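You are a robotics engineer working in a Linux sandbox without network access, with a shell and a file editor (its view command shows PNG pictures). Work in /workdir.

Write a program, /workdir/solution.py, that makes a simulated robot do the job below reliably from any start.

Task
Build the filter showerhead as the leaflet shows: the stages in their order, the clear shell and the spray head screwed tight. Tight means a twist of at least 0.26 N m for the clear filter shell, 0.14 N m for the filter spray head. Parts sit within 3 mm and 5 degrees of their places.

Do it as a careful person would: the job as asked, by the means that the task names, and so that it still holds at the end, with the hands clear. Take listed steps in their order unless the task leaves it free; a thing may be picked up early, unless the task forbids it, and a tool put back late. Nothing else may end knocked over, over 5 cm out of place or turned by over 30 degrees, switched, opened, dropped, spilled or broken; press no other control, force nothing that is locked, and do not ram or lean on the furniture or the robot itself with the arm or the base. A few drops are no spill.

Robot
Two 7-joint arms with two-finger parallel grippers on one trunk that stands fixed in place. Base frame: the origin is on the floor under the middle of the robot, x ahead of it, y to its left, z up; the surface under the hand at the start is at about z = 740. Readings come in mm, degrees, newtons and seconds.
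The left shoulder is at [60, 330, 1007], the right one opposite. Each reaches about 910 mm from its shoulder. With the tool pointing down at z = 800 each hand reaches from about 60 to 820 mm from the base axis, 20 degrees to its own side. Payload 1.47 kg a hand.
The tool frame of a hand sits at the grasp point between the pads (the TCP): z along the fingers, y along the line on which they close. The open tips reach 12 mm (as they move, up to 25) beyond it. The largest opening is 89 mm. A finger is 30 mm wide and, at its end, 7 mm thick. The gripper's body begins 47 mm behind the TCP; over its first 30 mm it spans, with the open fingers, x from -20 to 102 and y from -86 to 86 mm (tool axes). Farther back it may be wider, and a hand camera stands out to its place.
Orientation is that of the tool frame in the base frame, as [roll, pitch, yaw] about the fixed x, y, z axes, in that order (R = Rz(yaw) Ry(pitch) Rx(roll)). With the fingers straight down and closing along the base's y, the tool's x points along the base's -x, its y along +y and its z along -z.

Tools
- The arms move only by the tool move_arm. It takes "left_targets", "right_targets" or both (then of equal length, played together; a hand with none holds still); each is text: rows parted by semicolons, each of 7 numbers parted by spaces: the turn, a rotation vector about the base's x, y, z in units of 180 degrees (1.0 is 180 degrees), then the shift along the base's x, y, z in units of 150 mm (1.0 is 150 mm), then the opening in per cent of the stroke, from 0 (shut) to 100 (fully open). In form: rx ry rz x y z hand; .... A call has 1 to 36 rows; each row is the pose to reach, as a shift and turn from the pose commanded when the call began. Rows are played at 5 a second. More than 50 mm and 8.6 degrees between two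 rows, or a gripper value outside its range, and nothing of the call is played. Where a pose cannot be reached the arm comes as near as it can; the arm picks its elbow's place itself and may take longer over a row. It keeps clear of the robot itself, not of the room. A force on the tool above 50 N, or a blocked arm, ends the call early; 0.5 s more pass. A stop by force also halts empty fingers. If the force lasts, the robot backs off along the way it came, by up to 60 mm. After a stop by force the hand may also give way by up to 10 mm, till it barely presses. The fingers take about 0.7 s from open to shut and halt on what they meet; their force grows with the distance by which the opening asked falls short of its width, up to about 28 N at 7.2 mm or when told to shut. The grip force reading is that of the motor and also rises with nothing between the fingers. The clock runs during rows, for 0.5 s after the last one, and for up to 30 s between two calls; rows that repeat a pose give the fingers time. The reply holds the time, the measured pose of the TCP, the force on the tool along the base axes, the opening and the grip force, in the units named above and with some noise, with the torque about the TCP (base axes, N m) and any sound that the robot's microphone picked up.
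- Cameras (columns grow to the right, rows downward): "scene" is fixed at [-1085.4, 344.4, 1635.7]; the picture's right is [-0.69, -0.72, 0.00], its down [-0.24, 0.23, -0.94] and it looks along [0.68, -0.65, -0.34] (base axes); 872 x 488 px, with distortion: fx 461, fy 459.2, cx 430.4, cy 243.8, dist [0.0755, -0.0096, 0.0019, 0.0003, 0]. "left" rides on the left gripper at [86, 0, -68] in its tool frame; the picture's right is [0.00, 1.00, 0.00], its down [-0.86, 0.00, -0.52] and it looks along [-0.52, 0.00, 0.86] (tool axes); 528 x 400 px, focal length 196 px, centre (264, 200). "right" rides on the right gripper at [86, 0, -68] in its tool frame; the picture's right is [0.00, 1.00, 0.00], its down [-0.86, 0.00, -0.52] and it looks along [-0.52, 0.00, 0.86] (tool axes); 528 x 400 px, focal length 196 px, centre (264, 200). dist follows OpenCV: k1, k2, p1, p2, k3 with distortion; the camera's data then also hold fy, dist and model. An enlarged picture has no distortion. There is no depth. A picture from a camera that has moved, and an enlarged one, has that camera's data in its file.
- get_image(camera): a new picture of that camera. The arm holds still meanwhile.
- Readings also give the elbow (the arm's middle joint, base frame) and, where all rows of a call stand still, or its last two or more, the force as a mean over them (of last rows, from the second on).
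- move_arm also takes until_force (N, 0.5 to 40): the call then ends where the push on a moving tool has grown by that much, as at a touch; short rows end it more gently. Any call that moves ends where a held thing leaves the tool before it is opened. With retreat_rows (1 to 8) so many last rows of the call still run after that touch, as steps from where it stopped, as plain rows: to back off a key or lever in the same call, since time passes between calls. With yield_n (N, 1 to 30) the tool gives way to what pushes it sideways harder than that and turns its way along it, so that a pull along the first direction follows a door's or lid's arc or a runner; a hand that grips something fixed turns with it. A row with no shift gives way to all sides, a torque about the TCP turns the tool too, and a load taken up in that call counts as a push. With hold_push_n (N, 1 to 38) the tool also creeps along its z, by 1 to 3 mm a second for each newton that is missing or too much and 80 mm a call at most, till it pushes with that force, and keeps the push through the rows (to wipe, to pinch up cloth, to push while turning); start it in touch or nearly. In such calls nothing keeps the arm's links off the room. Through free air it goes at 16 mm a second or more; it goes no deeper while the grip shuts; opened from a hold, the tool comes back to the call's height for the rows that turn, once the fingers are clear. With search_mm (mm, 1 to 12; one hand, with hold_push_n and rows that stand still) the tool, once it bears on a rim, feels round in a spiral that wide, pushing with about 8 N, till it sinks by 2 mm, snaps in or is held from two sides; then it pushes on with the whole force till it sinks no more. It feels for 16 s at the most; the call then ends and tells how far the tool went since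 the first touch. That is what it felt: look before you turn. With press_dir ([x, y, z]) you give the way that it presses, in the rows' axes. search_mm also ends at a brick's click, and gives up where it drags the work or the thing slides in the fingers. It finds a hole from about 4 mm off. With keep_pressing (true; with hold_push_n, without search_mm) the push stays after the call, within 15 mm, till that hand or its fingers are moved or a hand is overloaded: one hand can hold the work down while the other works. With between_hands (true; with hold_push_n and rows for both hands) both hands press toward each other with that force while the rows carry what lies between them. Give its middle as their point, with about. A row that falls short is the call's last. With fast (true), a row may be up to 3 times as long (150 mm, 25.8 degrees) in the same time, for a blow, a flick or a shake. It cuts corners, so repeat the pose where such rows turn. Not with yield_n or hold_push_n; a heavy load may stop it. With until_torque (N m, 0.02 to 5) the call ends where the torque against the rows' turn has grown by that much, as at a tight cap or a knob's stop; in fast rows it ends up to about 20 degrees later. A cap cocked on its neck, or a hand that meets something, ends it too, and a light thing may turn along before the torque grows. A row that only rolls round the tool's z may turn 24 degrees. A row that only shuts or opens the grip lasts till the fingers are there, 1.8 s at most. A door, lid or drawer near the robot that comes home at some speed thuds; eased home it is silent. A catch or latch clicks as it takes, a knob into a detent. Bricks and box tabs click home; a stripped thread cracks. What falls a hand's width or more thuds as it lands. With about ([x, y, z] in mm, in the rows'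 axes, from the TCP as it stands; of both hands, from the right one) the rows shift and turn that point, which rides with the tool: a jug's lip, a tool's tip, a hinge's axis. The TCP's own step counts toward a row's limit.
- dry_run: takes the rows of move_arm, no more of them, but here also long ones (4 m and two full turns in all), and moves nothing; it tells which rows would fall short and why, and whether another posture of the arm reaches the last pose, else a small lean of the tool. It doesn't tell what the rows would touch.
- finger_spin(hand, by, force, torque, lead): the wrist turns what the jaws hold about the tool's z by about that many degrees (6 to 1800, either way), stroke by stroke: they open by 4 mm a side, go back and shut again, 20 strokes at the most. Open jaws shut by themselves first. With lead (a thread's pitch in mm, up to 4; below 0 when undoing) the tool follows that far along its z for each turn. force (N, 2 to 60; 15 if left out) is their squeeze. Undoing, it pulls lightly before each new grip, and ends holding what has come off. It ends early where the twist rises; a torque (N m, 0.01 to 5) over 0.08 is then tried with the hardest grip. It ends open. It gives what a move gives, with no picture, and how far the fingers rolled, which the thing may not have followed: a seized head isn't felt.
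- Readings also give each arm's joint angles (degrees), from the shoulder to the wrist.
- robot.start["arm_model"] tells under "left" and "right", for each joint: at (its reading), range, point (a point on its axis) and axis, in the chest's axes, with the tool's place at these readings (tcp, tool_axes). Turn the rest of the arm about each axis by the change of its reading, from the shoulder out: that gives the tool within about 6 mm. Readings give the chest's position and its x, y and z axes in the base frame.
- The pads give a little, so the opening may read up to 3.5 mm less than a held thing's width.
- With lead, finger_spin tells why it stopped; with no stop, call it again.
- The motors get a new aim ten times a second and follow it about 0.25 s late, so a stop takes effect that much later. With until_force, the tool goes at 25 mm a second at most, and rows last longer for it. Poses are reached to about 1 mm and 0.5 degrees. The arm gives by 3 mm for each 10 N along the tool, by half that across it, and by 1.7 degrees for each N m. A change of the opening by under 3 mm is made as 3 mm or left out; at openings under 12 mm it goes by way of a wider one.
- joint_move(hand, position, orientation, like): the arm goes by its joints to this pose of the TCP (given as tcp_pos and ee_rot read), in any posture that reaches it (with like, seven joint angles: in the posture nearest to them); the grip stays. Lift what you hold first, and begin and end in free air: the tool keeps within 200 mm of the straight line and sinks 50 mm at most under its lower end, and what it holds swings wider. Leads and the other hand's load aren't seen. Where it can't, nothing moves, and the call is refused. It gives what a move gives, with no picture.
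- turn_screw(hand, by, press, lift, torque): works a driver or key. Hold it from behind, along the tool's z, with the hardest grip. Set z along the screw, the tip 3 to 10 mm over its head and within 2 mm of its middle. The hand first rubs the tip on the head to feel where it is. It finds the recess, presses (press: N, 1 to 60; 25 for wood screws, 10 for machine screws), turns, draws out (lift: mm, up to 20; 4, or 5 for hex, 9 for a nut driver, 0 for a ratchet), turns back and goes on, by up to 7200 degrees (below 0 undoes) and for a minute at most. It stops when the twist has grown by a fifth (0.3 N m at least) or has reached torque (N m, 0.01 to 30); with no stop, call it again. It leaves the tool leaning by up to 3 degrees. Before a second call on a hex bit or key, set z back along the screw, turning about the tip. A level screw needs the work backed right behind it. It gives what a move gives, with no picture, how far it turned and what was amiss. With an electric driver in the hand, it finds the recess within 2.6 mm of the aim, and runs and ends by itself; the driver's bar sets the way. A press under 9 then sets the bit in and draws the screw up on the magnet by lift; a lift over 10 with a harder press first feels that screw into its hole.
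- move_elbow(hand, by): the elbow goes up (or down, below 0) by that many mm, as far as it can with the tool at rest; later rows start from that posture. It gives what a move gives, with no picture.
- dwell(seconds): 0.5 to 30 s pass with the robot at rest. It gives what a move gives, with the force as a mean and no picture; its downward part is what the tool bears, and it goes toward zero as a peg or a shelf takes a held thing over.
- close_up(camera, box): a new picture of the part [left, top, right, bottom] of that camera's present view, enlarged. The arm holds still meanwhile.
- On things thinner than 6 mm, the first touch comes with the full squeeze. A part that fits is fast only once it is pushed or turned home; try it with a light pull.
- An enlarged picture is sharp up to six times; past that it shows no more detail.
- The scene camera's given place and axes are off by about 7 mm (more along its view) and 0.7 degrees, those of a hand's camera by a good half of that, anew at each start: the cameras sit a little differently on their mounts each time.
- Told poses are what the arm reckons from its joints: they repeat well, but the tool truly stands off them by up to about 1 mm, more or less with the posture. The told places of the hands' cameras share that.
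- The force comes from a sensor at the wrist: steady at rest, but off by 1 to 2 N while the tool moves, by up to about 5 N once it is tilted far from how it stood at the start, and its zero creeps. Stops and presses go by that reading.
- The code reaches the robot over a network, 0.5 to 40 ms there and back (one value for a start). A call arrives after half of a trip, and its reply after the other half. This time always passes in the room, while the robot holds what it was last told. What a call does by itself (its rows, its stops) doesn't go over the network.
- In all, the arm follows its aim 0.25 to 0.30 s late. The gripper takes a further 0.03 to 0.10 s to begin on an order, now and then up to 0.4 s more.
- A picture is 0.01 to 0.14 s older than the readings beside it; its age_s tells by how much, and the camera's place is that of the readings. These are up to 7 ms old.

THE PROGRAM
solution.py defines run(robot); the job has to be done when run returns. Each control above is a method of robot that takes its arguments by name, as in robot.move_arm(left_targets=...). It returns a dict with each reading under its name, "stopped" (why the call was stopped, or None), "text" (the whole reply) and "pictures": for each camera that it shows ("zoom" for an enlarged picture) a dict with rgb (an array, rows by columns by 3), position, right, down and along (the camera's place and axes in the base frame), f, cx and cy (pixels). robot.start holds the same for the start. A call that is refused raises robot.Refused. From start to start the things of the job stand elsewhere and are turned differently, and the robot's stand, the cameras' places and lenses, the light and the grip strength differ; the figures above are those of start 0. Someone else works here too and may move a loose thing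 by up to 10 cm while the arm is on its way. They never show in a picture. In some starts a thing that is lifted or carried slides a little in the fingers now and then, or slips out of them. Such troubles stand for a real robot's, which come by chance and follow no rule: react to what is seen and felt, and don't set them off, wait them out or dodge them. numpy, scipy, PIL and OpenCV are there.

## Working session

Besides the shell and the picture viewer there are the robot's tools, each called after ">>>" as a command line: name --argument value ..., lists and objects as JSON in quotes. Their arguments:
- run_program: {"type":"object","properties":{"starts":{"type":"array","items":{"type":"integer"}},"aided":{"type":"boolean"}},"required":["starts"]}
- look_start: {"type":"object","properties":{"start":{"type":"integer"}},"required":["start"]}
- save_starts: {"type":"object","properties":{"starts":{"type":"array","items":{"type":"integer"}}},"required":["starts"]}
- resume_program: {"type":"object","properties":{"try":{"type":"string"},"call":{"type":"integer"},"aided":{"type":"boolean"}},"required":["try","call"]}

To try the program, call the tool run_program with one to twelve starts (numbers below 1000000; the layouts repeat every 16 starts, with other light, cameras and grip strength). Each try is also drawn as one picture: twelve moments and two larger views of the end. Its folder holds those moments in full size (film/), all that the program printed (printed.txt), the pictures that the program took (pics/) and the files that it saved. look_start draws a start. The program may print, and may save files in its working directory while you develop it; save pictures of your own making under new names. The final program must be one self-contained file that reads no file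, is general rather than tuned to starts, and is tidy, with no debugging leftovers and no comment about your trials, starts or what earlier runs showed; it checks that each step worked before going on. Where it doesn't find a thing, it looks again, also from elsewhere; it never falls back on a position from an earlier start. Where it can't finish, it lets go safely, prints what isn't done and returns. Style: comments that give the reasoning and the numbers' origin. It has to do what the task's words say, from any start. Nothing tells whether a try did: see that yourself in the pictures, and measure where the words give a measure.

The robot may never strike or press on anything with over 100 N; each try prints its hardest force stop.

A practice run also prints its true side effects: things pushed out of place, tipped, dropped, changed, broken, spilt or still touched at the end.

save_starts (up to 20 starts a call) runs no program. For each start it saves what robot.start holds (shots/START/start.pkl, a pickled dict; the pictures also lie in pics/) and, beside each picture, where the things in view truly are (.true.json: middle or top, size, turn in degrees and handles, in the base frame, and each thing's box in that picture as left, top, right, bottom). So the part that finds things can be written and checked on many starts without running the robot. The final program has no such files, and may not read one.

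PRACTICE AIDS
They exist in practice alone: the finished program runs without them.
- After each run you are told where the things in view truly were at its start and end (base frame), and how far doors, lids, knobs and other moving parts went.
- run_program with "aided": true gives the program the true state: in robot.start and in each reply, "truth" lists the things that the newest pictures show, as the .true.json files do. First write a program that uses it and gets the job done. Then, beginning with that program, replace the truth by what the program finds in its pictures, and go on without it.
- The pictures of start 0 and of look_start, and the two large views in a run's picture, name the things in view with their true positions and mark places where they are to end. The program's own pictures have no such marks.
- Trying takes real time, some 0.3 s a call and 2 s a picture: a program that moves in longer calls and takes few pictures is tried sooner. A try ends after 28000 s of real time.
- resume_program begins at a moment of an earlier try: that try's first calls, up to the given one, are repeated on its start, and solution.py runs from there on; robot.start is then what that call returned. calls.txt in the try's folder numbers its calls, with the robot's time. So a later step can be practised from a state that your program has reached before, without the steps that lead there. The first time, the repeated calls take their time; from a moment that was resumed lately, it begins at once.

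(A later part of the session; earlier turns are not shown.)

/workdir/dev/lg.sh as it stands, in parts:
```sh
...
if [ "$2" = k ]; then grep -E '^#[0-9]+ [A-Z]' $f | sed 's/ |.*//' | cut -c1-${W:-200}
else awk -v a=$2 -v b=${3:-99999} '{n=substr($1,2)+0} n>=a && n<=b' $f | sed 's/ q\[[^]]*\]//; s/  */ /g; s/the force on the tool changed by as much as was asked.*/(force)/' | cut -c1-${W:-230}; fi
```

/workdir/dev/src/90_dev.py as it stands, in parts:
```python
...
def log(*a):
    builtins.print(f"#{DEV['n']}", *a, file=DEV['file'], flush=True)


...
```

```bash
cd /workdir; cat dev/src/40_table.py dev/src/90_dev.py; ls -la --time-style=full-iso runs/040_*/log.txt
```

```text
# ----------------------------------------------------------------- the table

# The board's frame lies in the middle of its top. Its blocks, as middle, half sizes and top:
# the board itself, the socket's block, the seal's two rails and three pegs.
BLOCKS = np.array([(0, 0, 160, 265, 0), (25, 0, 36, 36, 16), (-85, 109, 31, 2.5, 7), (-85, 141, 31, 2.5, 7),
                   (-85, 215, 10, 10, 8), (-85, -215, 10, 10, 8), (100, 125, 10, 10, 8)])
TABLE_TOP = -8.0
SOCKET = np.array([25, 0, 16.0])  # the middle of its rim
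BORDER = *rectangle(0, AHEAD, LEFT, 156.2, 261.2), 1  # the inner edge of the board's white border

# The leaflet is an A3 sheet that leans back by 28 degrees; its frame lies in the middle of its lower edge.
SHEET_UP = turn(LEFT * 28) @ UP
SHEET = *rectangle(SHEET_UP * 148.5, LEFT, SHEET_UP, -210, -148.5), 2  # negative sizes: the light side is inside
STAGE_PANELS = ((-82, 228), (-162, 228), (158, 144), (79, 144))  # the new part in steps 4 to 7: leftward, upward

# The first two numbers of tint(), less those of the brown board, as measured on the parts.
HUES = {"brown": (0, 0), "grey": (-0.18, 0.17), "red": (0.45, 0), "orange": (0.25, -0.76), "blue": (-0.52, 0.42),
        "green": (-0.65, -0.3)}


class Table:
    """What is known of the things on the table."""

    def __init__(self, board):
        self.board = board
        self.leaflet = None
        self.loose = {}  # part: pose
        self.built = []  # the parts that are in their places

    def seat(self, part):
        return Pose(self.board.world(SOCKET * [1, 1, 0] + UP * part.seat))

    def top(self):
        """The height of the highest point of what is built, or of the empty socket's rim."""
        return self.board.origin[2] + max([SOCKET[2]] + [part.seat + part.shape.height for part in self.built])

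    def things(self, without=None):
        placed = {**self.loose, **{part: self.seat(part) for part in self.built}}
        return [(part, pose) for part, pose in placed.items() if part is not without]

    def ground(self, points):
        """The height of the table, or of the board and its blocks, under each point."""
        over = (abs(self.board.local(points)[..., None, :2] - BLOCKS[:, :2]) <= BLOCKS[:, 2:4]).all(-1)
        return self.board.origin[2] + np.where(over, BLOCKS[:, 4], TABLE_TOP).max(-1)

    def set_down(self, shape, pose):
        """The pose, raised or lowered till the part just touches the ground."""
        points = shape.cloud(pose)
        return pose.shifted(UP * (self.ground(points) - points[:, 2]).max())

    def resting(self, shape, pose):
        """How a part may rest about here: level on any ground within 6 mm, or, where it
        overhangs a step, tipped any way that brings its middle lower than it was on the step."""
        middle = shape.height / 2
        heights = {round(self.set_down(shape, pose.shifted(by)).foot[2], 1) for by in grid(6, 6)}
        tipped = [self.set_down(shape, pose.turned(level(way) * tilt, pose.at(middle)).shifted(level(way - 90) * 4))
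                  for way in range(0, 360, 30) for tilt in (8, 16, 24)]
        return ([pose.shifted(UP * (height - pose.foot[2])) for height in heights],
                [p for p in tipped if p.at(middle)[2] < max(heights) + pose.axis[2] * middle - 0.5])

    def unhidden(self, view, without=None):
        """A test of which points aren't behind one of the known things."""
        def test(points):
            seen = np.ones(len(points), bool)
            for part, pose in self.things(without):
                if norm(points - pose.foot).min() < 200:
                    seen &= ~part.shape.hides(pose, points, view.eye)
            return seen
        return test

    def examine(self, part, view, rough):
        """The exact pose of a loose part, from a close picture and a rough pose."""
        shape, keep = part.shape, self.unhidden(view, part)
        lying = abs(rough.axis[2]) < 0.7
        if lying:
            yaws = [rough.turned(UP * (way + by), rough.at(shape.height / 2)) for way in (0, 180) for by in range(-12, 13, 3)]
            rough = (search(shape, view, yaws, grid(16, 2), 1.5, keep) + [rough])[0]
        else:
            rough = rough.turned(swing(rough.axis, UP * np.sign(rough.axis[2])), rough.at(shape.height / 2))
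        flat, tipped = (search(shape, view, poses, grid(9, 1.1), keep=keep)[:2] for poses in self.resting(shape, rough))
        fits = ([fit(shape, view, pose, (3, 3, 0.5), 2 if lying else 0.1, keep) for pose in flat]
                + [fit(shape, view, pose, (3, 3, 1), 3, keep) for pose in tipped])
        # A free tilt always fits a little better, so it has to fit clearly better.
        return max(fits, key=lambda pose: pose.quality + 0.06 * (pose in fits[:len(flat)]), default=Pose(rough.foot))

    def looks_like(self, part, view, pose, brown):
        """Whether a close picture shows the part's colour at this pose, and its pattern:
        only the dark holes tell a steel screen from the cotton stage."""
        inside = cv2.erode(view.silhouette(part.coloured, pose), disc(1 / view.grain(pose.foot))) > 0
        if not inside.any():
            return False
        brightness = tint(view.rgb)[..., 2]
        dark, light = np.percentile((brightness - cv2.GaussianBlur(brightness, (0, 0), 1 / view.grain(pose.foot)))[inside], [20, 80])
        log('     like', self.likeness(part, view, brown)[inside].mean().round(2), 'speckle', (light - dark).round(3))  #DEV
        return self.likeness(part, view, brown)[inside].mean() > 0.6 and part.speckle[0] <= light - dark < part.speckle[1]

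    def brown(self, view):
        """The board's tint in a picture of the table."""
        points = self.board.world(grid(250, 12, AHEAD * 0.6))
        return np.median(tint(view.colours(points))[view.shows(points)], 0)

    def likeness(self, part, view, brown):
        """1 in the pixels that have the part's colour, else 0."""
        tints = tint(cv2.GaussianBlur(view.rgb, (0, 0), 0.7)) - brown
        nearest = norm(tints[..., None, :2] - np.array(list(HUES.values()))).argmin(-1)
        lit = (part.brightness[0] < tints[..., 2]) & (tints[..., 2] < part.brightness[1])
        return ((nearest == list(HUES).index(part.hue)) & lit).astype(np.float32)

    def still_there(self, part, view, brown):
        """Whether a picture of the table shows the part's colour where it was last seen."""
        grain = view.grain(self.loose[part].foot)
        merit, by = match(self.likeness(part, view, brown), view.silhouette(part.coloured, self.loose[part]), 2 + 5 / grain, 8)
        if merit: log('   still', part.name, round(merit, 2), round(norm(by) * grain, 1))  #DEV
        return merit > 0.3 and norm(by) * grain < 4

    def spot(self, part, view, tilts):
        """Rough poses, with the axis at one of these tilts, in which the part would account
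        for a patch of its colour in a picture of the table. The likeliest comes first."""
        like, middle = self.likeness(part, view, self.brown(view)), part.shape.height / 2
        # Where other things are known to show, a colour says little either way.
        if self.leaflet:
            cv2.fillConvexPoly(like, cv2.convexHull(view.project(self.leaflet.world(SHEET[0])).astype(np.int32)), 0.4)
        for other, pose in self.things(without=part):
            like[view.silhouette(other.shape, pose) > 0] *= 0.3
        grain = view.grain(view.on_level(view.middle, self.board.origin[2]))
        size = part.shape.radius / grain
        patches = cv2.GaussianBlur(like, (0, 0), 0.75 * size) - cv2.GaussianBlur(like, (0, 0), 1.5 * size)
        rows, columns = np.nonzero((patches == cv2.dilate(patches, disc(size))) & (patches > 0.015))
        found = []
        for seed in np.c_[columns, rows][np.argsort(-patches[rows, columns])[:6]]:
            matches = []
            for axis in [turn(level(way) * tilt) @ UP for tilt in tilts for way in range(0, 360, 10 if tilt % 180 else 360)]:
                pose = self.set_down(part.shape, Pose(view.on_level(seed, self.board.origin[2]), axis))
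                patch = part.coloured.cloud(pose).mean(0)
                pose = pose.shifted(view.on_level(seed, patch[2]) - patch)
                merit, by = match(like, view.silhouette(part.coloured, pose), 2 + 5 / grain, int(size) + 2)
                place = view.on_level(view.project(pose.at(middle)) + by, pose.at(middle)[2])
                matches.append(Pose(place - axis * middle, axis, merit))
            found.append(max(matches, key=lambda pose: pose.quality))
        found = [pose for pose in found if pose.quality > 0.3 and view.shows(pose.at(middle))]
        return sorted(found, key=lambda pose: -pose.quality)


def read_leaflet(view, leaflet):
    """The stages' names in the order of the leaflet's steps 4 to 7. Each of these panels
    shows the new stage in full colour, with bare paper on both sides of it."""
    printed = {"cotton": (0, 0, -0.3), "copper": (0.4, -0.57, -0.8), "carbon": (0, 0, -1.3), "mineral": (-0.5, 0.35, -0.7)}
    seen = []
    for u, v in STAGE_PANELS:
        patch = LEFT * u + SHEET_UP * v + grid(6, 0.5, LEFT * 2, SHEET_UP)
        stage, paper = (np.median(tint(view.colours(leaflet.world(points))), 0)
                        for points in (patch, np.r_[patch + LEFT * 32, patch - LEFT * 32]))
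        seen.append(stage - paper)
    log('   panels', *seen)  #DEV
    return min(itertools.permutations(printed),
               key=lambda names: sum(norm(colour - printed[name]) for colour, name in zip(seen, names)))


def match(like, silhouette, band, reach):
    """How much more like there is inside the silhouette than in a band round it, at the best
    shift within reach, and that shift. All in pixels."""
    if not silhouette.any():
        return 0.0, np.zeros(2)
    around = cv2.dilate(silhouette, disc(band)) - cv2.dilate(silhouette, disc(1))
    x, y, width, height = cv2.boundingRect(around | silhouette)
    weights = (silhouette / silhouette.sum() - around / around.sum())[y:y + height, x:x + width]
    window = np.pad(like, reach, "edge")[y:y + height + 2 * reach, x:x + width + 2 * reach]
    _, merit, _, place = cv2.minMaxLoc(cv2.matchTemplate(window, weights.astype(np.float32), cv2.TM_CCORR))
    return merit, np.array(place) - reach




import pickle, sys, time, builtins, traceback
np.set_printoptions(suppress=True, precision=2, linewidth=250)
DEV = dict(n=0, truth={}, views=[], file=open('log.txt', 'w'), t=time.time(), keep=True)


def log(*a):
    builtins.print(f"#{DEV['n']}", *a, file=DEV['file'], flush=True)


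def print(*a):
    log('PRINT', *a)
    if 'is in its place' not in a[0]: builtins.print(f"#{DEV['n']}", *a)


def trace(a, r):
    extra = [l for l in r['text'].split('\n') if not l.startswith(('left_', 'right_', 'chest', 'time_s', 'head pan', 'stops so far', 'truth')) and 'joints allow' not in l]
    f = sys._getframe(2); names = []
    while f and len(names) < 4 and f.f_code.co_name not in ('run', 'install'):
        if f.f_code.co_name != 'play': names.append(f.f_code.co_name)
        f = f.f_back
    log(f"      {'<'.join(names)} {a.side[0]} t{r['time_s']}/{time.time()-DEV['t']:.0f} p{np.round(a.hand.origin,1)} w{a.winding(a.hand):.0f} tilt{angle(a.hand.axes[:,2],-UP):.0f} F{a.force} T{a.torque} op{a.opening} g{r[a.side+'_gripper_force']} q{a.joints.round().astype(int)}", *[e[:200] for e in extra])


def versus(part, pose):
    n = part.name.split(); n = n[0] if n[-1] == 'stage' else n[-1]
    c = pose.at(part.shape.height / 2)
    ts = [t for k, t in DEV['truth'].items() if k.startswith(n)]
    if not ts: return ''
    t = min(ts, key=lambda t: norm(c - t['centre']))
    return f"ERR{np.round(c - t['centre'], 1)} true tilt {t['tilt']} yaw {t['yaw']}" + ('' if t['n'] == DEV['n'] else f" (of #{t['n']})")


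class Spy:
    def __init__(s, robot):
        s._r = robot; s.start = robot.start; s.Refused = robot.Refused; s._note(robot.start)
    def _note(s, r):
        for t in r.get('truth') or []:
            n = t['name'].split()
            n = n[0] if n[-1] == 'stage' else n[-1]
            if n == 'screen': n += str(sum(u['name'] == t['name'] for u in r['truth'][:r['truth'].index(t)]))
            DEV['truth'][n] = dict(t, n=DEV['n'])
    def __getattr__(s, k):
        def f(**kw):
            DEV['n'] += 1
            r = getattr(s._r, k)(**kw); s._note(r); return r
        return f


def _names(d): return {p.name: (q.foot, q.axis) for p, q in d.items()}
_vi = View.__init__
def _init(s, pic, arm):
    _vi(s, pic, arm); s.n = DEV['n']; job = DEV['job']; t = job.table
    f = sys._getframe(2)
    while f.f_code.co_name.startswith(('look', '<')): f = f.f_back
    part = f.f_locals.get('part') or arm.part
    log('      picture', len(DEV['views']), f.f_code.co_name, arm.side)
    DEV['views'].append(dict(n=s.n, side=arm.side, hand=(s.hand.origin, s.hand.axes, s.opening), mount=arm.mount_error, offset=arm.offset, brown=arm.brown,
        why=f.f_code.co_name, part=part and part.name, hold=arm.part and (arm.hold.foot, arm.hold.axis), truths=dict(DEV['truth']),
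        board=t and (t.board.origin, t.board.axes), leaflet=t and t.leaflet and (t.leaflet.origin, t.leaflet.axes), loose=t and _names(t.loose), built=t and len(t.built)))
View.__init__ = _init
_ji = Job.__init__
def _jinit(s, robot): DEV['job'] = s; _ji(s, robot)
Job.__init__ = _jinit
_run = run
def run(robot):
    t = time.time()
    try: _run(Spy(robot))
    except Exception: print(traceback.format_exc())
    finally:
        pickle.dump(DEV['views'], open('views.pkl', 'wb'))
        builtins.print(DEV['n'], 'calls', len(DEV['views']), 'pictures', round(time.time() - t), 's, cpu', round(time.process_time()))
-rw-r--r-- 1 agent agent 23466 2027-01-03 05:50:37.832412731 +0000 runs/040_start1/log.txt
-rw-r--r-- 1 agent agent 26390 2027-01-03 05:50:13.952413803 +0000 runs/040_start2/log.txt
-rw-r--r-- 1 agent agent 23601 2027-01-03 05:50:06.452414140 +0000 runs/040_start4/log.txt
-rw-r--r-- 1 agent agent 30757 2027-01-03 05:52:04.352408845 +0000 runs/040_start7/log.txt
-rw-r--r-- 1 agent agent 23578 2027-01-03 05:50:24.644413323 +0000 runs/040_start8/log.txt
-rw-r--r-- 1 agent agent 26054 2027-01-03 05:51:01.008411690 +0000 runs/040_start9/log.txt
```

```bash
cd /workdir/dev; grep -v picture ../runs/040_start1/log.txt | awk '{n=substr($1,2)+0} n>=112' | sed 's/  */ /g' | cut -c1-330 | head -40
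```

```text
#112 settle<insert l t149.4/209 p[496.4 15.9 896.9] w90 tilt48 F[ 1. 0.7 -0.3] T[-0.09 0.1 -0.13] op3.5 g25.7 q[ 8 12 16 126 68 44 -119]
#113 shift<lower<insert l t155.3/220 p[496.5 16. 821.2] w90 tilt48 F[ 0.7 -0.2 0.3] T[ 0.07 0.07 -0.08] op4.1 g25.1 q[ 5 22 20 125 74 38 -131]
#113 LOWERED seal short 0.7 ERR[-0.9 -0.5 -0.5] true tilt 4 yaw -92.0
#114 shift<grip<release<insert l t156.5/222 p[496.5 16.1 820.2] w90 tilt48 F[0.8 0.2 0.4] T[ 0.03 0.09 -0.1 ] op11.9 g0.0 q[ 5 22 20 125 74 38 -131]
#115 shift<release<insert l t157.5/223 p[496. 15.8 835.9] w90 tilt48 F[ 0.4 0.1 -0.1] T[-0.01 0.05 -0.06] op11.9 g0.0 q[ 5 20 20 125 73 39 -128]
#116 move<travel<vantage<height_on_stack l t159.7/225 p[496.5 16.5 926.1] w90 tilt48 F[0.9 0.3 0. ] T[-0.03 0.1 -0.12] op11.9 g0.0 q[ 4 8 19 125 65 46 -115]
#117 move<travel<vantage<height_on_stack l t162.0/227 p[469.2 -64.3 904.3] w90 tilt15 F[0. 0.6 0.2] T[-0.09 0.01 0. ] op11.9 g0.2 q[ 39 32 12 83 -17 78 -35]
#118 STACK seal [ 0.4 0.87 11.41] [469.3 10. 789.7] ax[ 0.02 -0.01 1. ] q0.91 ERR[ 0.4 -0. -0.2] true tilt 1 yaw -91.0
#119 move<travel<press l t167.2/233 p[466.9 10.2 930.1] w180 tilt40 F[0.2 0.8 0.6] T[-0.08 0.1 -0.09] op51.9 g0.0 q[ 35 -1 8 134 -62 30 94]
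#120 move<travel<press l t169.4/235 p[466.4 8.6 829.9] w180 tilt40 F[-0.2 -0.1 0.9] T[0.02 0.08 0. ] op51.9 g0.1 q[ 36 13 7 132 -86 27 119]
#121 settle<press l t170.7/237 p[466.5 8.7 830. ] w180 tilt40 F[0.3 0.4 0.8] T[-0.03 0.12 -0.05] op51.9 g0.0 q[ 36 13 7 132 -86 27 119]
#122 shift<lower<press l t173.2/242 p[468.2 8.6 819.2] w180 tilt40 F[-1.1 1.9 9.5] T[ 0.03 0.1 -0.06] op52.5 g1.1 q[ 36 15 7 132 -88 27 122]
#123 shift<grip<press l t174.8/244 p[468.1 8.7 819.4] w180 tilt40 F[0.1 0.2 0.8] T[-0.01 0.1 -0.03] op67.6 g0.1 q[ 36 15 7 132 -88 27 122]
#124 move<press l t176.0/246 p[465.7 9.5 824.2] w180 tilt40 F[0.3 0.4 0.9] T[-0.04 0.14 -0.05] op67.6 g0.0 q[ 36 14 7 132 -87 27 121]
#125 circle<press l t178.9/248 p[469. 11.8 824.4] w90 tilt40 F[ 0.6 -0.3 0.5] T[ 0.07 0.08 -0.09] op51.6 g0.1 q[ -17 48 48 99 -172 -32 101]
#126 move<settle<press l t179.9/250 p[469.5 12. 829.8] w90 tilt40 F[ 0.5 0.4 -0.1] T[-0.04 0.06 -0.06] op51.6 g0.1 q[ -17 48 49 99 -172 -33 100]
#127 settle<press l t181.2/251 p[468.8 11.4 829.9] w90 tilt40 F[ 0.2 0. -0.1] T[-0.01 0.03 -0.04] op51.6 g0.1 q[ -14 45 44 99 -164 -33 94]
#128 settle<press l t182.6/252 p[469.2 11.5 829.9] w90 tilt40 F[0.7 0.5 0.3] T[-0.02 0.09 -0.08] op51.6 g0.1 q[ -13 44 40 99 -159 -34 89]
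#129 shift<lower<press l t184.7/256 p[469.3 10.7 817. ] w90 tilt41 F[-1.2 1.1 14.7] T[-0.02 0.14 -0.07] op52.8 g3.2 q[ -10 44 34 100 -151 -34 81]
#130 shift<grip<press l t186.7/260 p[469.2 10.8 817.5] w90 tilt41 F[ 0.5 0.3 -0.2] T[-0.05 0.06 -0.06] op67.9 g0.0 q[ -10 44 34 100 -151 -34 80]
#131 move<press l t187.9/261 p[468.2 11.3 821.1] w90 tilt40 F[ 0.4 -0.2 0.1] T[ 0.04 0.06 -0.05] op67.9 g0.1 q[ -9 43 34 101 -150 -34 81]
#131 PRINT Trouble with the seal: the arm didn't reach its aim.
#132 move<travel<vantage<height_on_stack l t189.2/263 p[469.2 11.5 841.4] w90 tilt40 F[ 0.1 -0.1 0. ] T[ 0.02 0.02 -0.03] op67.9 g0.1 q[ -8 40 33 100 -150 -36 83]
#133 move<travel<vantage<height_on_stack l t191.2/265 p[468.7 -44. 889.4] w90 tilt2 F[-0.1 0.6 0.5] T[-0.09 0. -0.02] op67.9 g0.1 q[ 46 64 -14 31 -168 -86 129] left hand out of reach, approached as far as the arm can: row 6 (row 6: the arm is stretched; short by 10.0 mm and 5.0 degrees)
#133 PRINT Trouble with the seal: the arm didn't reach its aim.
#134 move<travel<vantage<height_on_stack l t192.1/266 p[468.5 -44.8 889.6] w90 tilt2 F[0.3 0.5 0. ] T[-0.07 0.05 -0.01] op67.9 g0.0 q[ 45 69 -14 23 -169 -90 130] left hand out of reach, approached as far as the arm can: row 1 (row 1: the arm is stretched; short by 12.0 mm and 6.0 degrees)
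#134 PRINT Trouble with the seal: the arm didn't reach its aim.
#135 move<travel<vantage<height_on_stack l t193.0/267 p[468.4 -44.7 889.4] w90 tilt2 F[0.2 0.6 0.1] T[-0.08 0.05 -0.01] op67.9 g0.0 q[ 45 69 -14 23 -169 -90 130] left hand out of reach, approached as far as the arm can: row 1 (row 1: the arm is stretched; short by 12.0 mm and 6.0 degrees)
#135 PRINT Trouble with the seal: the arm didn't reach its aim.
#135 PRINT Stopped: the seal can't be put in its place. Not in place: seal, lower screen, cotton stage, copper stage, carbon stage, mineral stage, upper screen, shell, restrictor, spray head.
#136 move<travel<park l t197.2/271 p[ 329.3 429.7 1068.9] w60 tilt0 F[-0.2 0.5 0.3] T[-0.09 -0.02 -0.01] op67.9 g0.1 q[ 107 12 -136 109 -172 -80 28]
#137 swing_to<park l t206.2/279 p[ 329.8 430.2 1067.9] w60 tilt0 F[-0.1 0.2 0.5] T[-0.04 0. -0.01] op67.9 g0.0 q[ -18 -38 -1 133 -1 84 -139]
```

```bash
cd /workdir/dev; cat src/20_view.py
```

```text
# -------------------------------------------------------------------- shapes

class Shape:
    """A turned part. profile: (radius, height) corners, anticlockwise round its half section.
    creases: corners that show as a line even where they aren't on the silhouette.
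    blind: corners (with the side that follows each) that don't show reliably."""

    def __init__(self, profile, creases=(), blind=()):
        self.profile, self.creases, self.blind = np.array(profile, float), creases, blind
        self.radius, self.height = self.profile.max(0)
        section = np.zeros((1300, 320), np.uint8)  # 0.1 mm cells, from 2 mm under the foot
        cv2.fillPoly(section, [np.round(self.profile * 10 + [0, 20]).astype(np.int32)], 1)
        self.section = cv2.erode(section, np.ones((3, 3)))
        self.clouds = {}

    def cloud(self, pose, step=3.0):
        """Points on the surface, at most step apart."""
        if step not in self.clouds:
            rings = np.concatenate([np.linspace(a, b, int(norm(b - a) / step) + 1, endpoint=False)
                                    for a, b in zip(self.profile, np.roll(self.profile, -1, 0))])
            self.clouds[step] = np.concatenate([
                level(np.linspace(0, 360, int(2 * np.pi * r / step) + 1, endpoint=False)) * r + UP * z
                for r, z in rings if r > 0])
        return Frame(pose.foot, basis(pose.axis)).world(self.clouds[step])

    def hides(self, pose, points, eye):
        """Which of the points lie behind this part's material, seen from eye."""
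        steps = np.r_[np.arange(0.5, 10, 0.5), np.arange(10, 150, 2.5)]
        q = points[:, None] + unit(eye - points)[:, None] * steps[:, None] - pose.foot
        z = q @ pose.axis
        r = np.sqrt(np.maximum((q * q).sum(-1) - z * z, 0))
        return self.section[np.clip(z * 10 + 20.5, 0, 1299).astype(int),
                            np.minimum(r * 10 + 0.5, 319).astype(int)].any(1)

    def outline(self, pose, eye, step=1.2):
        """Points and tangents of the edges seen from eye."""
        eye_z = (eye - pose.foot) @ pose.axis
        toward = eye - pose.at(eye_z)
        sides = np.roll(self.profile, -1, 0) - self.profile
        normals = unit(sides[:, ::-1] * [1, -1])
        # A side faces the eye at the azimuth t where a cos t + b > 0.
        a = normals[:, 0] * norm(toward)
        b = normals[:, 1] * (eye_z - self.profile[:, 1]) - normals[:, 0] * self.profile[:, 0]
        rows = []  # radius, height, azimuth, then the tangent: outward, around, along
        for i, (r, z) in enumerate(self.profile):
            if i in self.blind:
                continue
            t = np.linspace(0, 2 * np.pi, int(2 * np.pi * r / step), endpoint=False)
            before, after = (a[j] * np.cos(t) + b[j] > 0 for j in (i - 1, i))
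            convex = sides[i - 1, 0] * sides[i, 1] > sides[i - 1, 1] * sides[i, 0]
            shows = ((before != after) & convex) | (before & after & (i in self.creases))
            rows += [(r, z, azimuth, 0, 1, 0) for azimuth in t[shows]]
            if abs(b[i]) < abs(a[i]):
                count = int(norm(sides[i]) / step)
                rows += [(*(self.profile[i] + sides[i] * (k + 0.5) / count), way * np.arccos(-b[i] / a[i]),
                          sides[i, 0], 0, sides[i, 1]) for way in (1, -1) for k in range(count)]
        r, z, t, outward, around, along = np.array(rows).T[..., None]
        radial = np.cos(t) * unit(toward) + np.sin(t) * np.cross(pose.axis, unit(toward))
        points = pose.foot + radial * r + pose.axis * z
        tangents = unit(radial * outward + np.cross(pose.axis, radial) * around + pose.axis * along)
        seen = ~self.hides(pose, points, eye)
        return points[seen], tangents[seen]


# The kit's dimensions, measured on the parts in calibrated close-ups.
BASE = Shape([(0, 0), (13, 0), (13, 16), (26, 16), (29, 19.5), (29, 30), (24.9, 30), (24.9, 43.2), (24, 44),
              (6, 44), (6, 119), (4, 122), (0, 122)], creases=(11,), blind=(1, 2))
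SEAL = Shape([(25.8, 0), (28, 0), (28.9, 1), (29, 3), (28.3, 4), (25.3, 4.2)], creases=(5,))
SCREEN = Shape([(7.4, 0), (21.8, 0), (22.35, 0.5), (22.35, 3.4), (21.8, 4), (7.4, 4), (6.4, 2)], creases=(5,), blind=(0, 6))
STAGE = Shape([(7.8, 0), (21.7, 0), (22.5, 1), (22.5, 13), (21.7, 14), (7.8, 14), (6.4, 12.2), (6.4, 1.8)],
              creases=(5, 6))
SHELL = Shape([(0, 0), (26, 0), (29.5, 0), (29.5, 16), (27, 20), (27, 88), (23.5, 94.5), (10.4, 97), (10.4, 111),
               (0, 111)])
RESTRICTOR = Shape([(0, 0), (6, 0), (6.75, 1), (6.8, 17), (6, 18), (0, 18)])
HEAD = Shape([(0, 0), (15, 0), (15, 23), (10, 27), (10, 30), (14, 39), (28.8, 53), (29, 62.8), (27, 64.8), (25.5, 65),
              (0, 65)], creases=(9,))

# What has a colour of its own on the parts whose chrome mirrors the board.
BASE_BOSS = Shape([(0, 38), (24.9, 38), (24.9, 44), (0, 44)])
HEAD_FACE = Shape([(0, 64), (25.5, 64), (25.5, 65), (0, 65)])

SOCKET_FLATS = 27.6  # across the flats of the hexagonal socket in the board's block


# ------------------------------------------------------------------ pictures

def disc(radius):
    return cv2.getStructuringElement(cv2.MORPH_ELLIPSE, (2 * int(radius) + 1,) * 2)


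def tint(colours):
    """Logarithms of red over green, of blue over green and of the brightness. Light and camera
    only add to these, so they drop out of the difference between two things in one picture."""
    logs = np.log(colours + 8)
    return np.stack([logs[..., 0] - logs[..., 1], logs[..., 2] - logs[..., 1], logs.mean(-1)], -1)


class View:
    """A picture of a hand's camera, with the camera's place corrected by the calibration."""

    def __init__(self, picture, arm):
        self.rgb = picture["rgb"].astype(np.float32)
        self.focal, self.middle = picture["f"], np.array([picture["cx"], picture["cy"]])
        self.told = Frame(picture["position"] - arm.offset,
                          np.array([picture["right"], picture["down"], picture["along"]]).T)
        self.hand, self.opening = arm.hand, arm.opening
        self.remount(arm.mount_error)

    def remount(self, error):
        """error: the camera's shift and turn on its mount, in its own axes."""
        self.eye, self.axes = self.told.world(error[:3]), self.told.axes @ turn(error[3:])

    def project(self, points):
        q = (points - self.eye) @ self.axes
        return self.middle + self.focal * q[..., :2] / np.maximum(q[..., 2:], 1)

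    def grain(self, point):
        """The millimetres that one pixel covers at the point."""
        return (point - self.eye) @ self.axes[:, 2] / self.focal

    def pixels(self, places):
        """Interpolated colours; places has two or more leading dimensions' worth of (column, row)."""
        q = (places - 0.5).astype(np.float32).reshape(-1, places.shape[-2], 2)
        colours = cv2.remap(self.rgb, q, None, cv2.INTER_LINEAR, borderMode=cv2.BORDER_REPLICATE)
        return colours.reshape(*places.shape[:-1], 3)

    def colours(self, points):
        return self.pixels(self.project(points))

    def on_level(self, place, height):
        """The point at this height that shows at a place in the picture."""
        ray = self.axes @ np.r_[(place - self.middle) / self.focal, 1]
        return self.eye + ray * (height - self.eye[2]) / min(ray[2], -0.05)

    def covers(self, points):
        places = self.project(points)
        return ((places > 4) & (places < np.array(self.rgb.shape[1::-1]) - 4)).all(-1)

    def silhouette(self, shape, pose):
        """1 in the pixels that the part would fill, 0 in the others."""
        points = shape.cloud(pose, 1.5)
        columns, rows = self.project(points[self.covers(points)]).astype(int).T
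        mask = np.zeros(self.rgb.shape[:2], np.uint8)
        mask[rows, columns] = 1
        return cv2.morphologyEx(mask, cv2.MORPH_CLOSE, disc(1 + 1.5 / self.grain(pose.foot)))

    def shows(self, points):
        """Which points are inside the picture and not behind the camera's own hand."""
        return self.covers(points) & ~behind_hand(self.hand, self.opening, self.eye, points)

    def contrast(self, points, across):
        """0 to 1: how clearly the colour changes between points - across and points + across.
        Dividing by the root of the brightness evens out the sensor's grain."""
        a, b = self.colours(points + across), self.colours(points - across)
        step = norm(a - b) / np.sqrt((a + b).mean(-1) / 2 + 10)
        return step / (step + 1.5)

    def edges(self, points, tangents, reach):
        """Seeks the edge within reach (mm) of each point of an outline. Returns the directions
        across the outline, how far along them the edge lies, and a weight for its clearness."""
        across = unit(np.cross(tangents, points - self.eye))
        places = self.project(points)
        along = unit(self.project(points + tangents * 0.01) - places)
        normal = along[:, ::-1] * [-1, 1]
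        scale = ((self.project(points + across * 0.01) - places) * normal).sum(1) * 100
        width = int(np.ceil(reach * np.median(abs(scale)))) + 3
        k = np.arange(-width, width + 1)
        line = places[:, None] + normal[:, None] * k[:, None]
        colours = sum(self.pixels(line + along[:, None] * j) for j in range(-2, 3)) / 5
        slope = norm(gaussian_filter1d(colours, 1.0, axis=1, order=1))
        clear = slope / np.sqrt(gaussian_filter1d(colours.mean(2), 3, axis=1) + 10)
        peak = np.pad((slope[:, 1:-1] >= slope[:, :-2]) & (slope[:, 1:-1] > slope[:, 2:]), ((0, 0), (1, 1)))
        merit = peak * clear / (clear + 0.5) * np.exp(-(k / scale[:, None] / reach) ** 2)
        i, j = np.arange(len(points)), np.clip(merit.argmax(1), 1, 2 * width - 1)
        a, b, c = slope[i, j - 1], slope[i, j], slope[i, j + 1]
        found = merit.max(1) > 0
        offsets = found * (k[j] + 0.5 * (a - c) / np.minimum(a - 2 * b + c, -1e-6)) / scale
        return across, offsets, found * clear[i, j] ** 2 / (clear[i, j] ** 2 + 0.25 ** 2)


def search(shape, view, poses, shifts, blur=0.8, keep=None):
    """Each pose at that of the shifts where its outline shows most clearly, the clearest first."""
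    found = []
    for pose in poses:
        points, tangents = shape.outline(pose, view.eye, shape.radius / 10)
        used = view.shows(points) & (keep(points) if keep else True)
        if used.sum() > 10:
            across = unit(np.cross(tangents, points - view.eye))[used] * blur
            places = points[used] + shifts[:, None]
            # Speckles differ in all directions, an edge only across itself.
            merit = (view.contrast(places, across) - 0.5 * view.contrast(places, tangents[used] * blur)).mean(1)
            found.append(Pose(pose.foot + shifts[merit.argmax()], pose.axis, merit.max()))
    return sorted(found, key=lambda pose: -pose.quality)


def fit(shape, view, pose, slack, tilt, keep=None):
    """Moves the pose till the part's outline lies on the picture's edges. slack (mm along the
    base's axes) and tilt (degrees) say how far off the given pose may be; keep picks the points
    of the outline to use. The result's quality is the share of the outline that lies on an edge."""
    start, middle, grain = pose, shape.height / 2, view.grain(pose.foot)
    stiffness = 1 / np.r_[slack, [tilt] * 3]
    for reach in np.maximum([2.0, 1.4, 1.0, 0.7, 0.5, 0.5], 2.5 * grain):
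        points, tangents = shape.outline(pose, view.eye, min(1.2, shape.radius / 12))
        used = view.shows(points) & (keep(points) if keep else True)
        if used.sum() < 20:
            return Pose(pose.foot, pose.axis)
        across, offsets, weights = view.edges(points[used], tangents[used], reach)
        slopes = np.c_[across, np.radians(np.cross(points[used] - pose.at(middle), across))]
        moved = np.r_[pose.at(middle) - start.at(middle), swing(start.axis, pose.axis)]
        change = np.zeros(6)
        for _ in range(5):  # Cauchy weights: edges of shadows and neighbours lose their pull
            w = weights / (1 + ((offsets - slopes @ change) / (reach / 4)) ** 2) / 0.6 ** 2
            change = np.linalg.solve(slopes.T * w @ slopes + np.diag(stiffness ** 2),
                                     slopes.T * w @ offsets - stiffness ** 2 * moved)
        axis = turn(change[3:]) @ pose.axis
        on_edge = abs(offsets - slopes @ change) < max(0.25, 0.8 * grain)
        pose = Pose(pose.at(middle) + change[:3] - axis * middle, axis, (weights * on_edge).mean())
    return pose


def find_frame(views, outline, guess, span, swivel, steps):
    """Where a big thing stands, within span (mm) and swivel (degrees) of the guess; None if it doesn't
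    show. outline: points of its edge in its own frame, the directions to the edge's lighter side,
    and the colour channel in which that side is lighter. steps: those of the search, coarse to fine."""
    points, normals, channel = outline
    for step in steps:
        shifts, best = grid(span, step), None
        turns = int(np.ceil(np.radians(swivel) * norm(points).max() / step))
        for yaw in np.linspace(-swivel, swivel, 2 * turns + 1):
            frame, rise, seen = guess.turned(UP * yaw, guess.origin), [], []
            for view in views:
                light, dark = (frame.world(points + normals * way * max(step, 2)) + shifts[:, None] for way in (1, -1))
                seen.append(view.covers(light))
                rise.append(np.log((view.colours(light) + 8) / (view.colours(dark) + 8))[..., channel])
            rise, seen = np.hstack(rise), np.hstack(seen)
            merit = (np.tanh(2 * rise) * seen).sum(1)
            i = merit.argmax()
            if best is None or merit[i] > best[0]:
                best = merit[i], frame.shifted(shifts[i]), rise[i][seen[i]]
        guess, span, swivel = best[1], 1.6 * step, 2 * swivel / turns
    log('   frame', guess.origin, round(bearing(guess.axes[:, 0]), 2), len(best[2]), (best[2] > 0.15).mean().round(2))  #DEV
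    return guess if (best[2] > 0.15).sum() > 0.55 * max(len(best[2]), len(points)) else None


def rectangle(middle, u, v, half_u, half_v):
    """Points along a rectangle's sides, short of the corners, and their outward normals."""
    t = np.linspace(-0.9, 0.9, 16)[:, None]
    sides = [(way * a * half_a + t * b * half_b, way * a + 0 * t) for way in (1, -1)
             for a, b, half_a, half_b in ((u, v, half_u, half_v), (v, u, half_v, half_u))]
    points, normals = (np.concatenate(column) for column in zip(*sides))
    return middle + points, normals


def hexagon(yaw, flats, count=10):
    """Points along a level hexagon's sides (a corner lies at yaw), and their outward normals."""
    normals = np.repeat(level(yaw + 30 + 60 * np.arange(6)), count, 0)
    along = np.tile(np.linspace(-0.23, 0.23, count) * flats, 6)[:, None]
    return normals * flats / 2 + np.cross(UP, normals) * along, normals


def find_socket(view, guess, yaw, span):
    """The middle of the empty socket's rim, sought within span of guess; None where it doesn't show.
    Its size in the picture tells how far away it is."""
    points, normals = hexagon(yaw, SOCKET_FLATS, 6)
    places = guess + grid(span, 0.6)
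    outside, inside = (np.log(view.colours(places[:, None] + points + normals * way).mean(2) + 10)
                       for way in (0.9, -0.9))
    middle, flats = places[np.clip(outside - inside, -0.2, 0.2).mean(1).argmax()], SOCKET_FLATS
    for reach in np.maximum([1.2, 0.8, 0.5], 2 * view.grain(middle)):
        points, normals = hexagon(yaw, flats)
        across, offsets, weights = view.edges(middle + points, np.cross(UP, normals), reach)
        slopes = np.c_[across[:, :2], np.radians(np.cross(points, across)[:, 2]), (across * normals).sum(1) / 2]
        change = np.zeros(4)
        for _ in range(5):
            w = weights / (1 + ((offsets - slopes @ change) / (reach / 5)) ** 2)
            change = np.linalg.solve(slopes.T * w @ slopes + 1e-3 * np.eye(4), slopes.T * w @ offsets)
        middle, yaw, flats = middle + [*change[:2], 0], yaw + change[2], flats + change[3]
    on_edge = (abs(offsets - slopes @ change) < reach / 3) & (weights > 0.3) & view.shows(middle + points)
    return view.eye + (middle - view.eye) * SOCKET_FLATS / flats if on_edge.mean() > 0.7 else None


def find_flat(view, base):
    """The direction that a flat of the base's hexagonal foot faces. The flange hides the foot,
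    but the six rows of holes in the tube stand over its flats."""
    directions = level(90 + np.arange(-48, 48, 0.5)) @ basis(base.axis, view.eye - base.foot).T
    points = base.at(np.arange(50, 108, 0.25)[:, None])[:, None] + directions * 6
    brightness = tint(view.colours(points))[view.covers(points).all(1), :, 2]
    holes = np.maximum(gaussian_filter1d(brightness, 10, axis=0) - brightness, 0).mean(0)
    return directions[30:-30][gaussian_filter1d(holes, 14)[30:-30].argmax()]
```

```bash
cd /workdir/dev; cat > lq.sh <<'EOF'
# lq.sh run start from [to] : log lines with joints, without torque
grep -v picture /workdir/runs/$(printf %03d $1)_start$2/log.txt | awk -v a=$3 -v b=${4:-99999} '{n=substr($1,2)+0} n>=a && n<=b' | sed 's/  */ /g; s/ T\[[^]]*\]//; s/\[ /[/g; s/the force on the tool changed by as much as was asked.*/(force)/; s/ t\([0-9]*\)\.[0-9]\/[0-9]*/ t\1/' | cut -c1-${W:-240}
EOF
sh lq.sh 40 8 113 131; echo; sh lq.sh 40 9 122 144
```

```text
#113 move<settle<press r t177 p[417.8 -42.4 831.5] w90 tilt40 F[0.1 -2.7 -0.7] op51.2 g0.0 q[105 35 -83 140 92 67 -128]
#114 settle<press r t178 p[417.8 -42.4 831.1] w90 tilt40 F[0. -2.5 -0.9] op51.2 g0.1 q[105 35 -83 140 92 66 -129]
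#115 shift<lower<press r t181 p[419.1 -42.2 809.1] w90 tilt41 F[-0.6 -3.1 0.2] op50.7 g0.7 q[100 37 -77 139 96 67 -132] stopped in row 12 (right hand): (force)
#116 shift<lower<press r t183 p[419.1 -42.2 808.9] w90 tilt40 F[-0.5 -3. 2.5] op50.7 g0.8 q[100 36 -77 139 96 67 -132] stopped in row 5 (right hand): (force)
#117 shift<grip<press r t184 p[418. -41.8 807.9] w90 tilt40 F[0.2 -2.4 -0.7] op67.6 g0.0 q[100 36 -77 139 96 67 -132]
#118 move<press r t185 p[418.3 -42.8 831.1] w90 tilt40 F[0.2 -2.4 -0.7] op67.6 g0.0 q[104 34 -82 139 91 66 -128]
#119 circle<press r t188 p[415.5 -39.5 831.2] w180 tilt40 F[0.6 0. -0.4] op51.5 g0.0 q[99 27 -36 130 118 -24 -55]
#120 settle<press r t190 p[415.8 -39.4 830.9] w180 tilt40 F[0.7 0.5 0. ] op51.5 g0.1 q[99 27 -37 130 117 -23 -54]
#121 settle<press r t191 p[416.2 -40.6 831. ] w180 tilt40 F[0.9 0.4 0.2] op51.5 g0.0 q[99 27 -37 130 117 -23 -54]
#122 settle<press r t193 p[415.6 -39.6 831.2] w180 tilt40 F[0.8 0.5 0.1] op51.5 g0.0 q[99 27 -37 130 117 -24 -54]
#123 settle<press r t194 p[416.4 -40.3 831.5] w180 tilt40 F[0.9 0.4 0.1] op51.5 g0.1 q[99 27 -37 130 117 -23 -54]
#124 shift<lower<press r t197 p[415.9 -40. 808.9] w180 tilt40 F[-0.9 0.2 3.6] op49.9 g3.6 q[104 33 -40 132 113 -19 -46] stopped in row 13 (right hand): (force)
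#125 shift<lower<press r t199 p[415.8 -40.1 808.7] w180 tilt41 F[-0.1 0.2 3.1] op49.9 g4.3 q[105 33 -41 132 112 -18 -44] stopped in row 5 (right hand): (force)
#126 shift<grip<press r t200 p[416.3 -39.8 808. ] w180 tilt40 F[0.6 0.3 0. ] op68.1 g0.1 q[103 32 -40 132 113 -19 -45]
#127 move<press r t201 p[416. -40.1 831.5] w180 tilt40 F[0.8 0.4 -0.2] op68.1 g0.1 q[98 27 -35 131 115 -24 -52]
#127 PRESSED [7.96 2.36 -2.14 -2.34]
#128 move<travel<vantage<height_on_stack r t203 p[416.3 -39.8 910.7] w180 tilt40 F[0.9 0.3 0.2] op68.1 g0.1 q[89 14 -27 125 125 -37 -73]
#129 move<travel<vantage<height_on_stack r t206 p[417. 18.6 914.9] w106 tilt6 F[0. 0.5 0.2] op68.1 g0.0 q[16 65 77 67 119 -95 -175] right hand out of reach, approached as far as the arm can: row 12 (row 12: joint 6, 7 at its end (1 is at th
#129 PRINT Trouble with the seal: the arm didn't reach its aim.
#130 move<travel<vantage<height_on_stack r t207 p[415.4 19.3 913.8] w105 tilt6 F[-0.4 1. -0.1] op68.1 g0.3 q[16 65 77 67 119 -94 -175] right hand out of reach, approached as far as the arm can: row 1 (row 1: joint 6, 7 at its end (1 is at t
#130 PRINT Trouble with the seal: the arm didn't reach its aim.
#131 move<travel<vantage<height_on_stack r t208 p[415.1 18.8 914.3] w105 tilt6 F[-0.1 0.7 0.5] op68.1 g0.1 q[16 64 77 68 119 -95 -175] right hand out of reach, approached as far as the arm can: row 1 (row 1: joint 6, 7 at its end (1 is at t
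#131 PRINT Trouble with the seal: the arm didn't reach its aim.
#131 PRINT Stopped: the seal can't be put in its place. Not in place: seal, lower screen, cotton stage, copper stage, carbon stage, mineral stage, upper screen, shell, restrictor, spray head.

#122 move<settle<press l t177 p[549.3 55.6 830.1] w105 tilt40 F[0. -1.1 -2.3] op51.4 g0.0 q[-14 46 36 92 -159 -32 98]
#123 settle<press l t179 p[549.3 56.6 829.3] w105 tilt40 F[0.3 -0.7 -2. ] op51.4 g0.0 q[-11 44 31 93 -152 -33 92]
#124 shift<lower<press l t182 p[549.6 55.4 813.6] w105 tilt40 F[-2.3 -0.5 7. ] op53.2 g4.8 q[-12 47 32 93 -151 -31 89]
#125 shift<grip<press l t183 p[549.5 55.6 813.7] w105 tilt40 F[-0.3 -0.8 -2.2] op67.5 g0.0 q[-12 46 32 94 -151 -31 88]
#126 move<press l t184 p[549.7 57.2 824.7] w105 tilt40 F[-0.1 -0.8 -2.3] op67.5 g0.0 q[-11 45 30 93 -150 -33 90]
#127 circle<press l t187 p[546.9 54.4 824.7] w195 tilt40 F[-0.7 0.8 -2. ] op51.4 g0.1 q[11 23 27 122 -82 39 118]
#128 move<settle<press l t188 p[548.8 53.4 829.2] w195 tilt40 F[-0.5 0.5 -2. ] op51.4 g0.0 q[11 23 27 122 -81 39 117]
#129 settle<press l t190 p[548.6 53.4 828.8] w195 tilt40 F[-0.8 0.6 -1.7] op51.4 g0.1 q[11 23 27 122 -81 39 117]
#130 settle<press l t191 p[547.6 53.6 829.7] w195 tilt40 F[-0.6 0.7 -1.9] op51.4 g0.1 q[11 22 27 122 -81 39 117]
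#131 shift<lower<press l t194 p[548.9 53.3 811.4] w195 tilt40 F[-1.2 0.2 -3.4] op53.2 g5.9 q[12 25 26 121 -85 39 120] stopped in row 11 (left hand): (force)
#132 shift<lower<press l t196 p[548.8 52.8 808.3] w195 tilt41 F[-1.4 0.6 -0.9] op53.2 g6.6 q[13 26 26 121 -86 41 121] stopped in row 7 (left hand): (force)
#133 shift<lower<press l t197 p[549.2 52.5 807.8] w196 tilt41 F[-1.4 1.3 -0.8] op53.5 g6.7 q[14 26 26 120 -85 42 121] stopped in row 6 (left hand): (force)
#134 shift<grip<press l t199 p[549.7 51.9 806.9] w196 tilt41 F[-0.5 0.6 -1.7] op67.2 g0.1 q[14 26 26 120 -85 42 121]
#135 move<press l t200 p[548.1 53.6 829.7] w195 tilt40 F[-0.7 0.6 -1.4] op67.2 g0.1 q[12 22 27 122 -81 39 117]
#136 circle<press l t203 p[549.7 56.7 829.3] w105 tilt40 F[-0.1 -0.8 -2.4] op51.1 g0.1 q[-11 44 30 93 -150 -34 90]
#137 shift<lower<press l t206 p[550.2 56.1 808.9] w105 tilt40 F[-1.2 0.1 1. ] op51.1 g0.0 q[-12 47 30 93 -149 -31 87] stopped in row 13 (left hand): (force)
#138 shift<lower<press l t208 p[550.5 56.1 808.7] w105 tilt41 F[-1.1 -0.3 1.5] op51.4 g0.3 q[-12 47 30 93 -148 -32 85] stopped in row 6 (left hand): (force)
#139 shift<grip<press l t210 p[550. 56.1 809. ] w105 tilt41 F[0.1 -0.9 -2.2] op67.2 g0.1 q[-12 47 30 93 -148 -32 85]
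#140 move<press l t211 p[550.8 56.5 828.1] w105 tilt40 F[0. -1.1 -2.1] op67.2 g0.1 q[-10 44 28 93 -148 -34 88]
#140 PRESSED [7.92 4.32 -1.48 -0.58]
#141 move<travel<vantage<height_on_stack l t213 p[550.7 56.1 847.9] w105 tilt40 F[-0.1 -1.2 -2.2] op67.2 g0.0 q[-9 42 27 92 -147 -36 89]
#142 move<travel<vantage<height_on_stack l t214 p[550.6 13.3 880.6] w97 tilt8 F[-0.7 -0.5 -0.4] op67.2 g0.0 q[31 69 -10 22 -164 -84 124] left hand out of reach, approached as far as the arm can: row 5 (row 5: the arm is stretched; short by 
#142 PRINT Trouble with the seal: the arm didn't reach its aim.
#143 move<travel<vantage<height_on_stack l t215 p[549.7 13.4 879.9] w97 tilt8 F[-0.8 -0.3 -0.4] op67.2 g0.0 q[31 69 -10 22 -164 -84 124] left hand out of reach, approached as far as the arm can: row 1 (row 1: the arm is stretched; short by 
#143 PRINT Trouble with the seal: the arm didn't reach its aim.
#144 move<travel<vantage<height_on_stack l t216 p[549.7 13.4 879.9] w97 tilt8 F[-0.7 -0.5 -0.3] op67.2 g0.0 q[31 69 -10 22 -164 -84 124] left hand out of reach, approached as far as the arm can: row 1 (row 1: the arm is stretched; short by 
#144 PRINT Trouble with the seal: the arm didn't reach its aim.
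#144 PRINT Stopped: the seal can't be put in its place. Not in place: seal, lower screen, cotton stage, copper stage, carbon stage, mineral stage, upper screen, shell, restrictor, spray head.
```

```bash
cd /workdir/dev; cat build.sh ed.py lib.py; cat t12.py
```

```text
# build.sh [final | extra dev files]
cd /workdir/dev
if [ "$1" = final ]; then cat src/[1-8]*.py | grep -v '#DEV' | python -c "
import sys,re; print(re.sub(r'\n{4,}','\n\n\n',sys.stdin.read()).rstrip())" > ../solution.py
else cat src/*.py "$@" > ../solution.py; fi
python -m pyflakes ../solution.py 2>/dev/null || python -m py_compile ../solution.py
def sub(f,a,b,new):
    f='/workdir/dev/src/'+f; s=open(f).read(); i=s.index(a); j=s.index(b,i) if b else len(s); open(f,'w').write(s[:i]+new+s[j:])
def rep(f,a,b):
    f='/workdir/dev/src/'+f; s=open(f).read(); assert a in s,a; open(f,'w').write(s.replace(a,b))
H,V,A,P,T,L,B,J,D='10_head.py 20_view.py 30_arm.py 35_parts.py 40_table.py 50_plan.py 55_bench.py 60_job.py 90_dev.py'.split()
import pickle,json,glob,os,sys
_src=''.join(''.join(l for l in open(f) if 'trace(' not in l) for f in sorted(glob.glob('/workdir/dev/src/[1-8]*.py')))
open('/workdir/dev/_all.py','w').write(_src+'\nlog=print\nversus=lambda *a:""\n')
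from _all import *
from util import load,proj,ortho
np.set_printoptions(suppress=True, precision=2, linewidth=200)
class Fake:
    def __init__(s,n): s.start=pickle.load(open(f'/workdir/shots/{n}/start.pkl','rb'))
def truth(n):
    T={}
    for m,c in [(m,c) for m in (n%16+16,n%16,n) for c in ('scene','left','right')]:
        for t in json.load(open(f'/workdir/shots/{m}/pics/000_{c}.true.json'))['things']:
            k=t['name'].split(); k=k[0] if k[-1]=='stage' else k[-1]
            if k=='board' and t['centre'][2]<700: continue
            if k=='screen': T.setdefault('screens',{})[t['centre'][1]>-40]=t
            else: T[k]=t
    for i,(c,t) in enumerate(sorted(T.pop('screens').items(),key=lambda q:-q[0])): T[f'screen{i}']=t
    return T
class _A: pass
def views(run,start="*"):
    """the pictures that the program took in this run, in order"""
    d=glob.glob(f'/workdir/runs/{run:03d}_start{start}')[0]
    V=pickle.load(open(d+'/views.pkl','rb'))
    fs=sorted([f for f in glob.glob(d+'/pics/*.png')],key=lambda f:int(os.path.basename(f).split('_')[0]))[-len(V):]
    out=[]
    for f,v in zip(fs,V):
        a=_A(); a.hand=Frame(*v['hand'][:2]); a.opening=v['hand'][2]; a.offset=v.get('offset',np.zeros(3)); a.mount_error=v['mount']; a.side=v['side']
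        w=View(load(f),a); w.file=f; w.n=v['n']; w.side=v['side']; w.info=v; out.append(w)
    return out
def draw(v,items=(),s=2,label=None):
    im=cv2.resize(v.rgb[:,:,::-1].astype(np.uint8),None,fx=s,fy=s,interpolation=cv2.INTER_CUBIC)
    for shape,pose in items:
        p=shape.outline(pose,v.eye,2)[0] if shape is not None else pose
        for q,ok in zip(v.project(p),v.shows(p)):
            cv2.circle(im,tuple(np.round((q*s-.5)*8).astype(int).tolist()),6,(0,255,0) if ok else (0,0,255),-1,cv2.LINE_AA,3)
    cv2.putText(im,label or f'#{v.n} '+os.path.basename(v.file),(3,14),0,.5,(0,255,255),1)
    return im
def mont(ims,cols,f='a.png'):
    ims=[cv2.resize(i,ims[0].shape[1::-1]) for i in ims]
    while len(ims)%cols: ims.append(ims[0]*0)
    cv2.imwrite('/workdir/dev/'+f,np.vstack([np.hstack(ims[r:r+cols]) for r in range(0,len(ims),cols)]))
LEAF={0:(853,-19,-82),1:(754,7,-97),3:(820,10,-102),4:(899,-7,-94),5:(732,-96,-92),6:(749,-10,-93),7:(850,-3,-94),8:(719,-95,-98),9:(844,-38,-96),10:(822,73,-91),11:(751,8,-91),12:(893,-152,-89),13:(682,-2,-92),14:(812,-107,-82),15:(695,13,-84)}
def data(n): return views(35 if n<4 else 36,n)
def cdata(n):
    V=data(n); M=pickle.load(open('/workdir/dev/mounts.pkl','rb'))
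    for v in V: v.remount(M[n,v.side])
    return V
K=kit(['cotton','copper','carbon','mineral']); KN={p.name:p for p in K}
def table_of(v):
    i=v.info; t=Table(Frame(*i['board'])); t.leaflet=Frame(*i['leaflet']); t.built=K[:i['built']]; t.loose={KN[k]:Pose(*p) for k,p in i['loose'].items()}; return t
from lib import *
import time,_all
_all.log=lambda *a:0
W=pickle.load(open('frames.pkl','rb'))
K=kit(['cotton','copper','carbon','mineral'])
for n in map(int,sys.argv[1:]):
    r=Fake(n); arms=Arm(r,'left'),Arm(r,'right'); T=truth(n); V=cdata(n)
    tb=Table(W[n][0]); tb.leaflet=W[n][1]
    for p,k in zip(K,'base seal screen0 cotton copper carbon mineral screen1 shell restrictor head'.split()):
        t=T[k]; c=np.array(t['centre'],float); P=Pose(c-UP*p.shape.height/2)
        v=min(V[4:-1],key=lambda v:norm(c-v.info['truth']['centre']))
        if k=='shell':
            P=max([q for h in V[2:4] for q in tb.spot(p,h,p.tilts[:1]) if norm(q.at(55)-c)<20],key=lambda q:q.quality); P=tb.examine(p,v,P)
        elif t['tilt']>2: P=tb.examine(p,v,P); print('   tilted',k,t['tilt'],angle(P.axis,UP).round(1),P.at(7)-c,P.quality)
        tb.loose[p]=P
    if n==8: tb.built=K[:1]; del tb.loose[K[0]]
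    t=time.time(); out=[]
    for p in K[len(tb.built):]:
        pl=plan_transfer(tb,arms,p)
        out.append(f"{p.name[:5]}:"+(f"{pl.arm.side[0]}{pl.cost:.0f}/h{p.holds.index(pl.hold)}/w{pl.arm.winding(pl.hand):.0f}"+('n' if pl.gap<p.width+10 else '') if pl.cost<np.inf else 'NONE'))
        del tb.loose[p]; tb.built.append(p)
    print(n,*out,round(time.time()-t))
```

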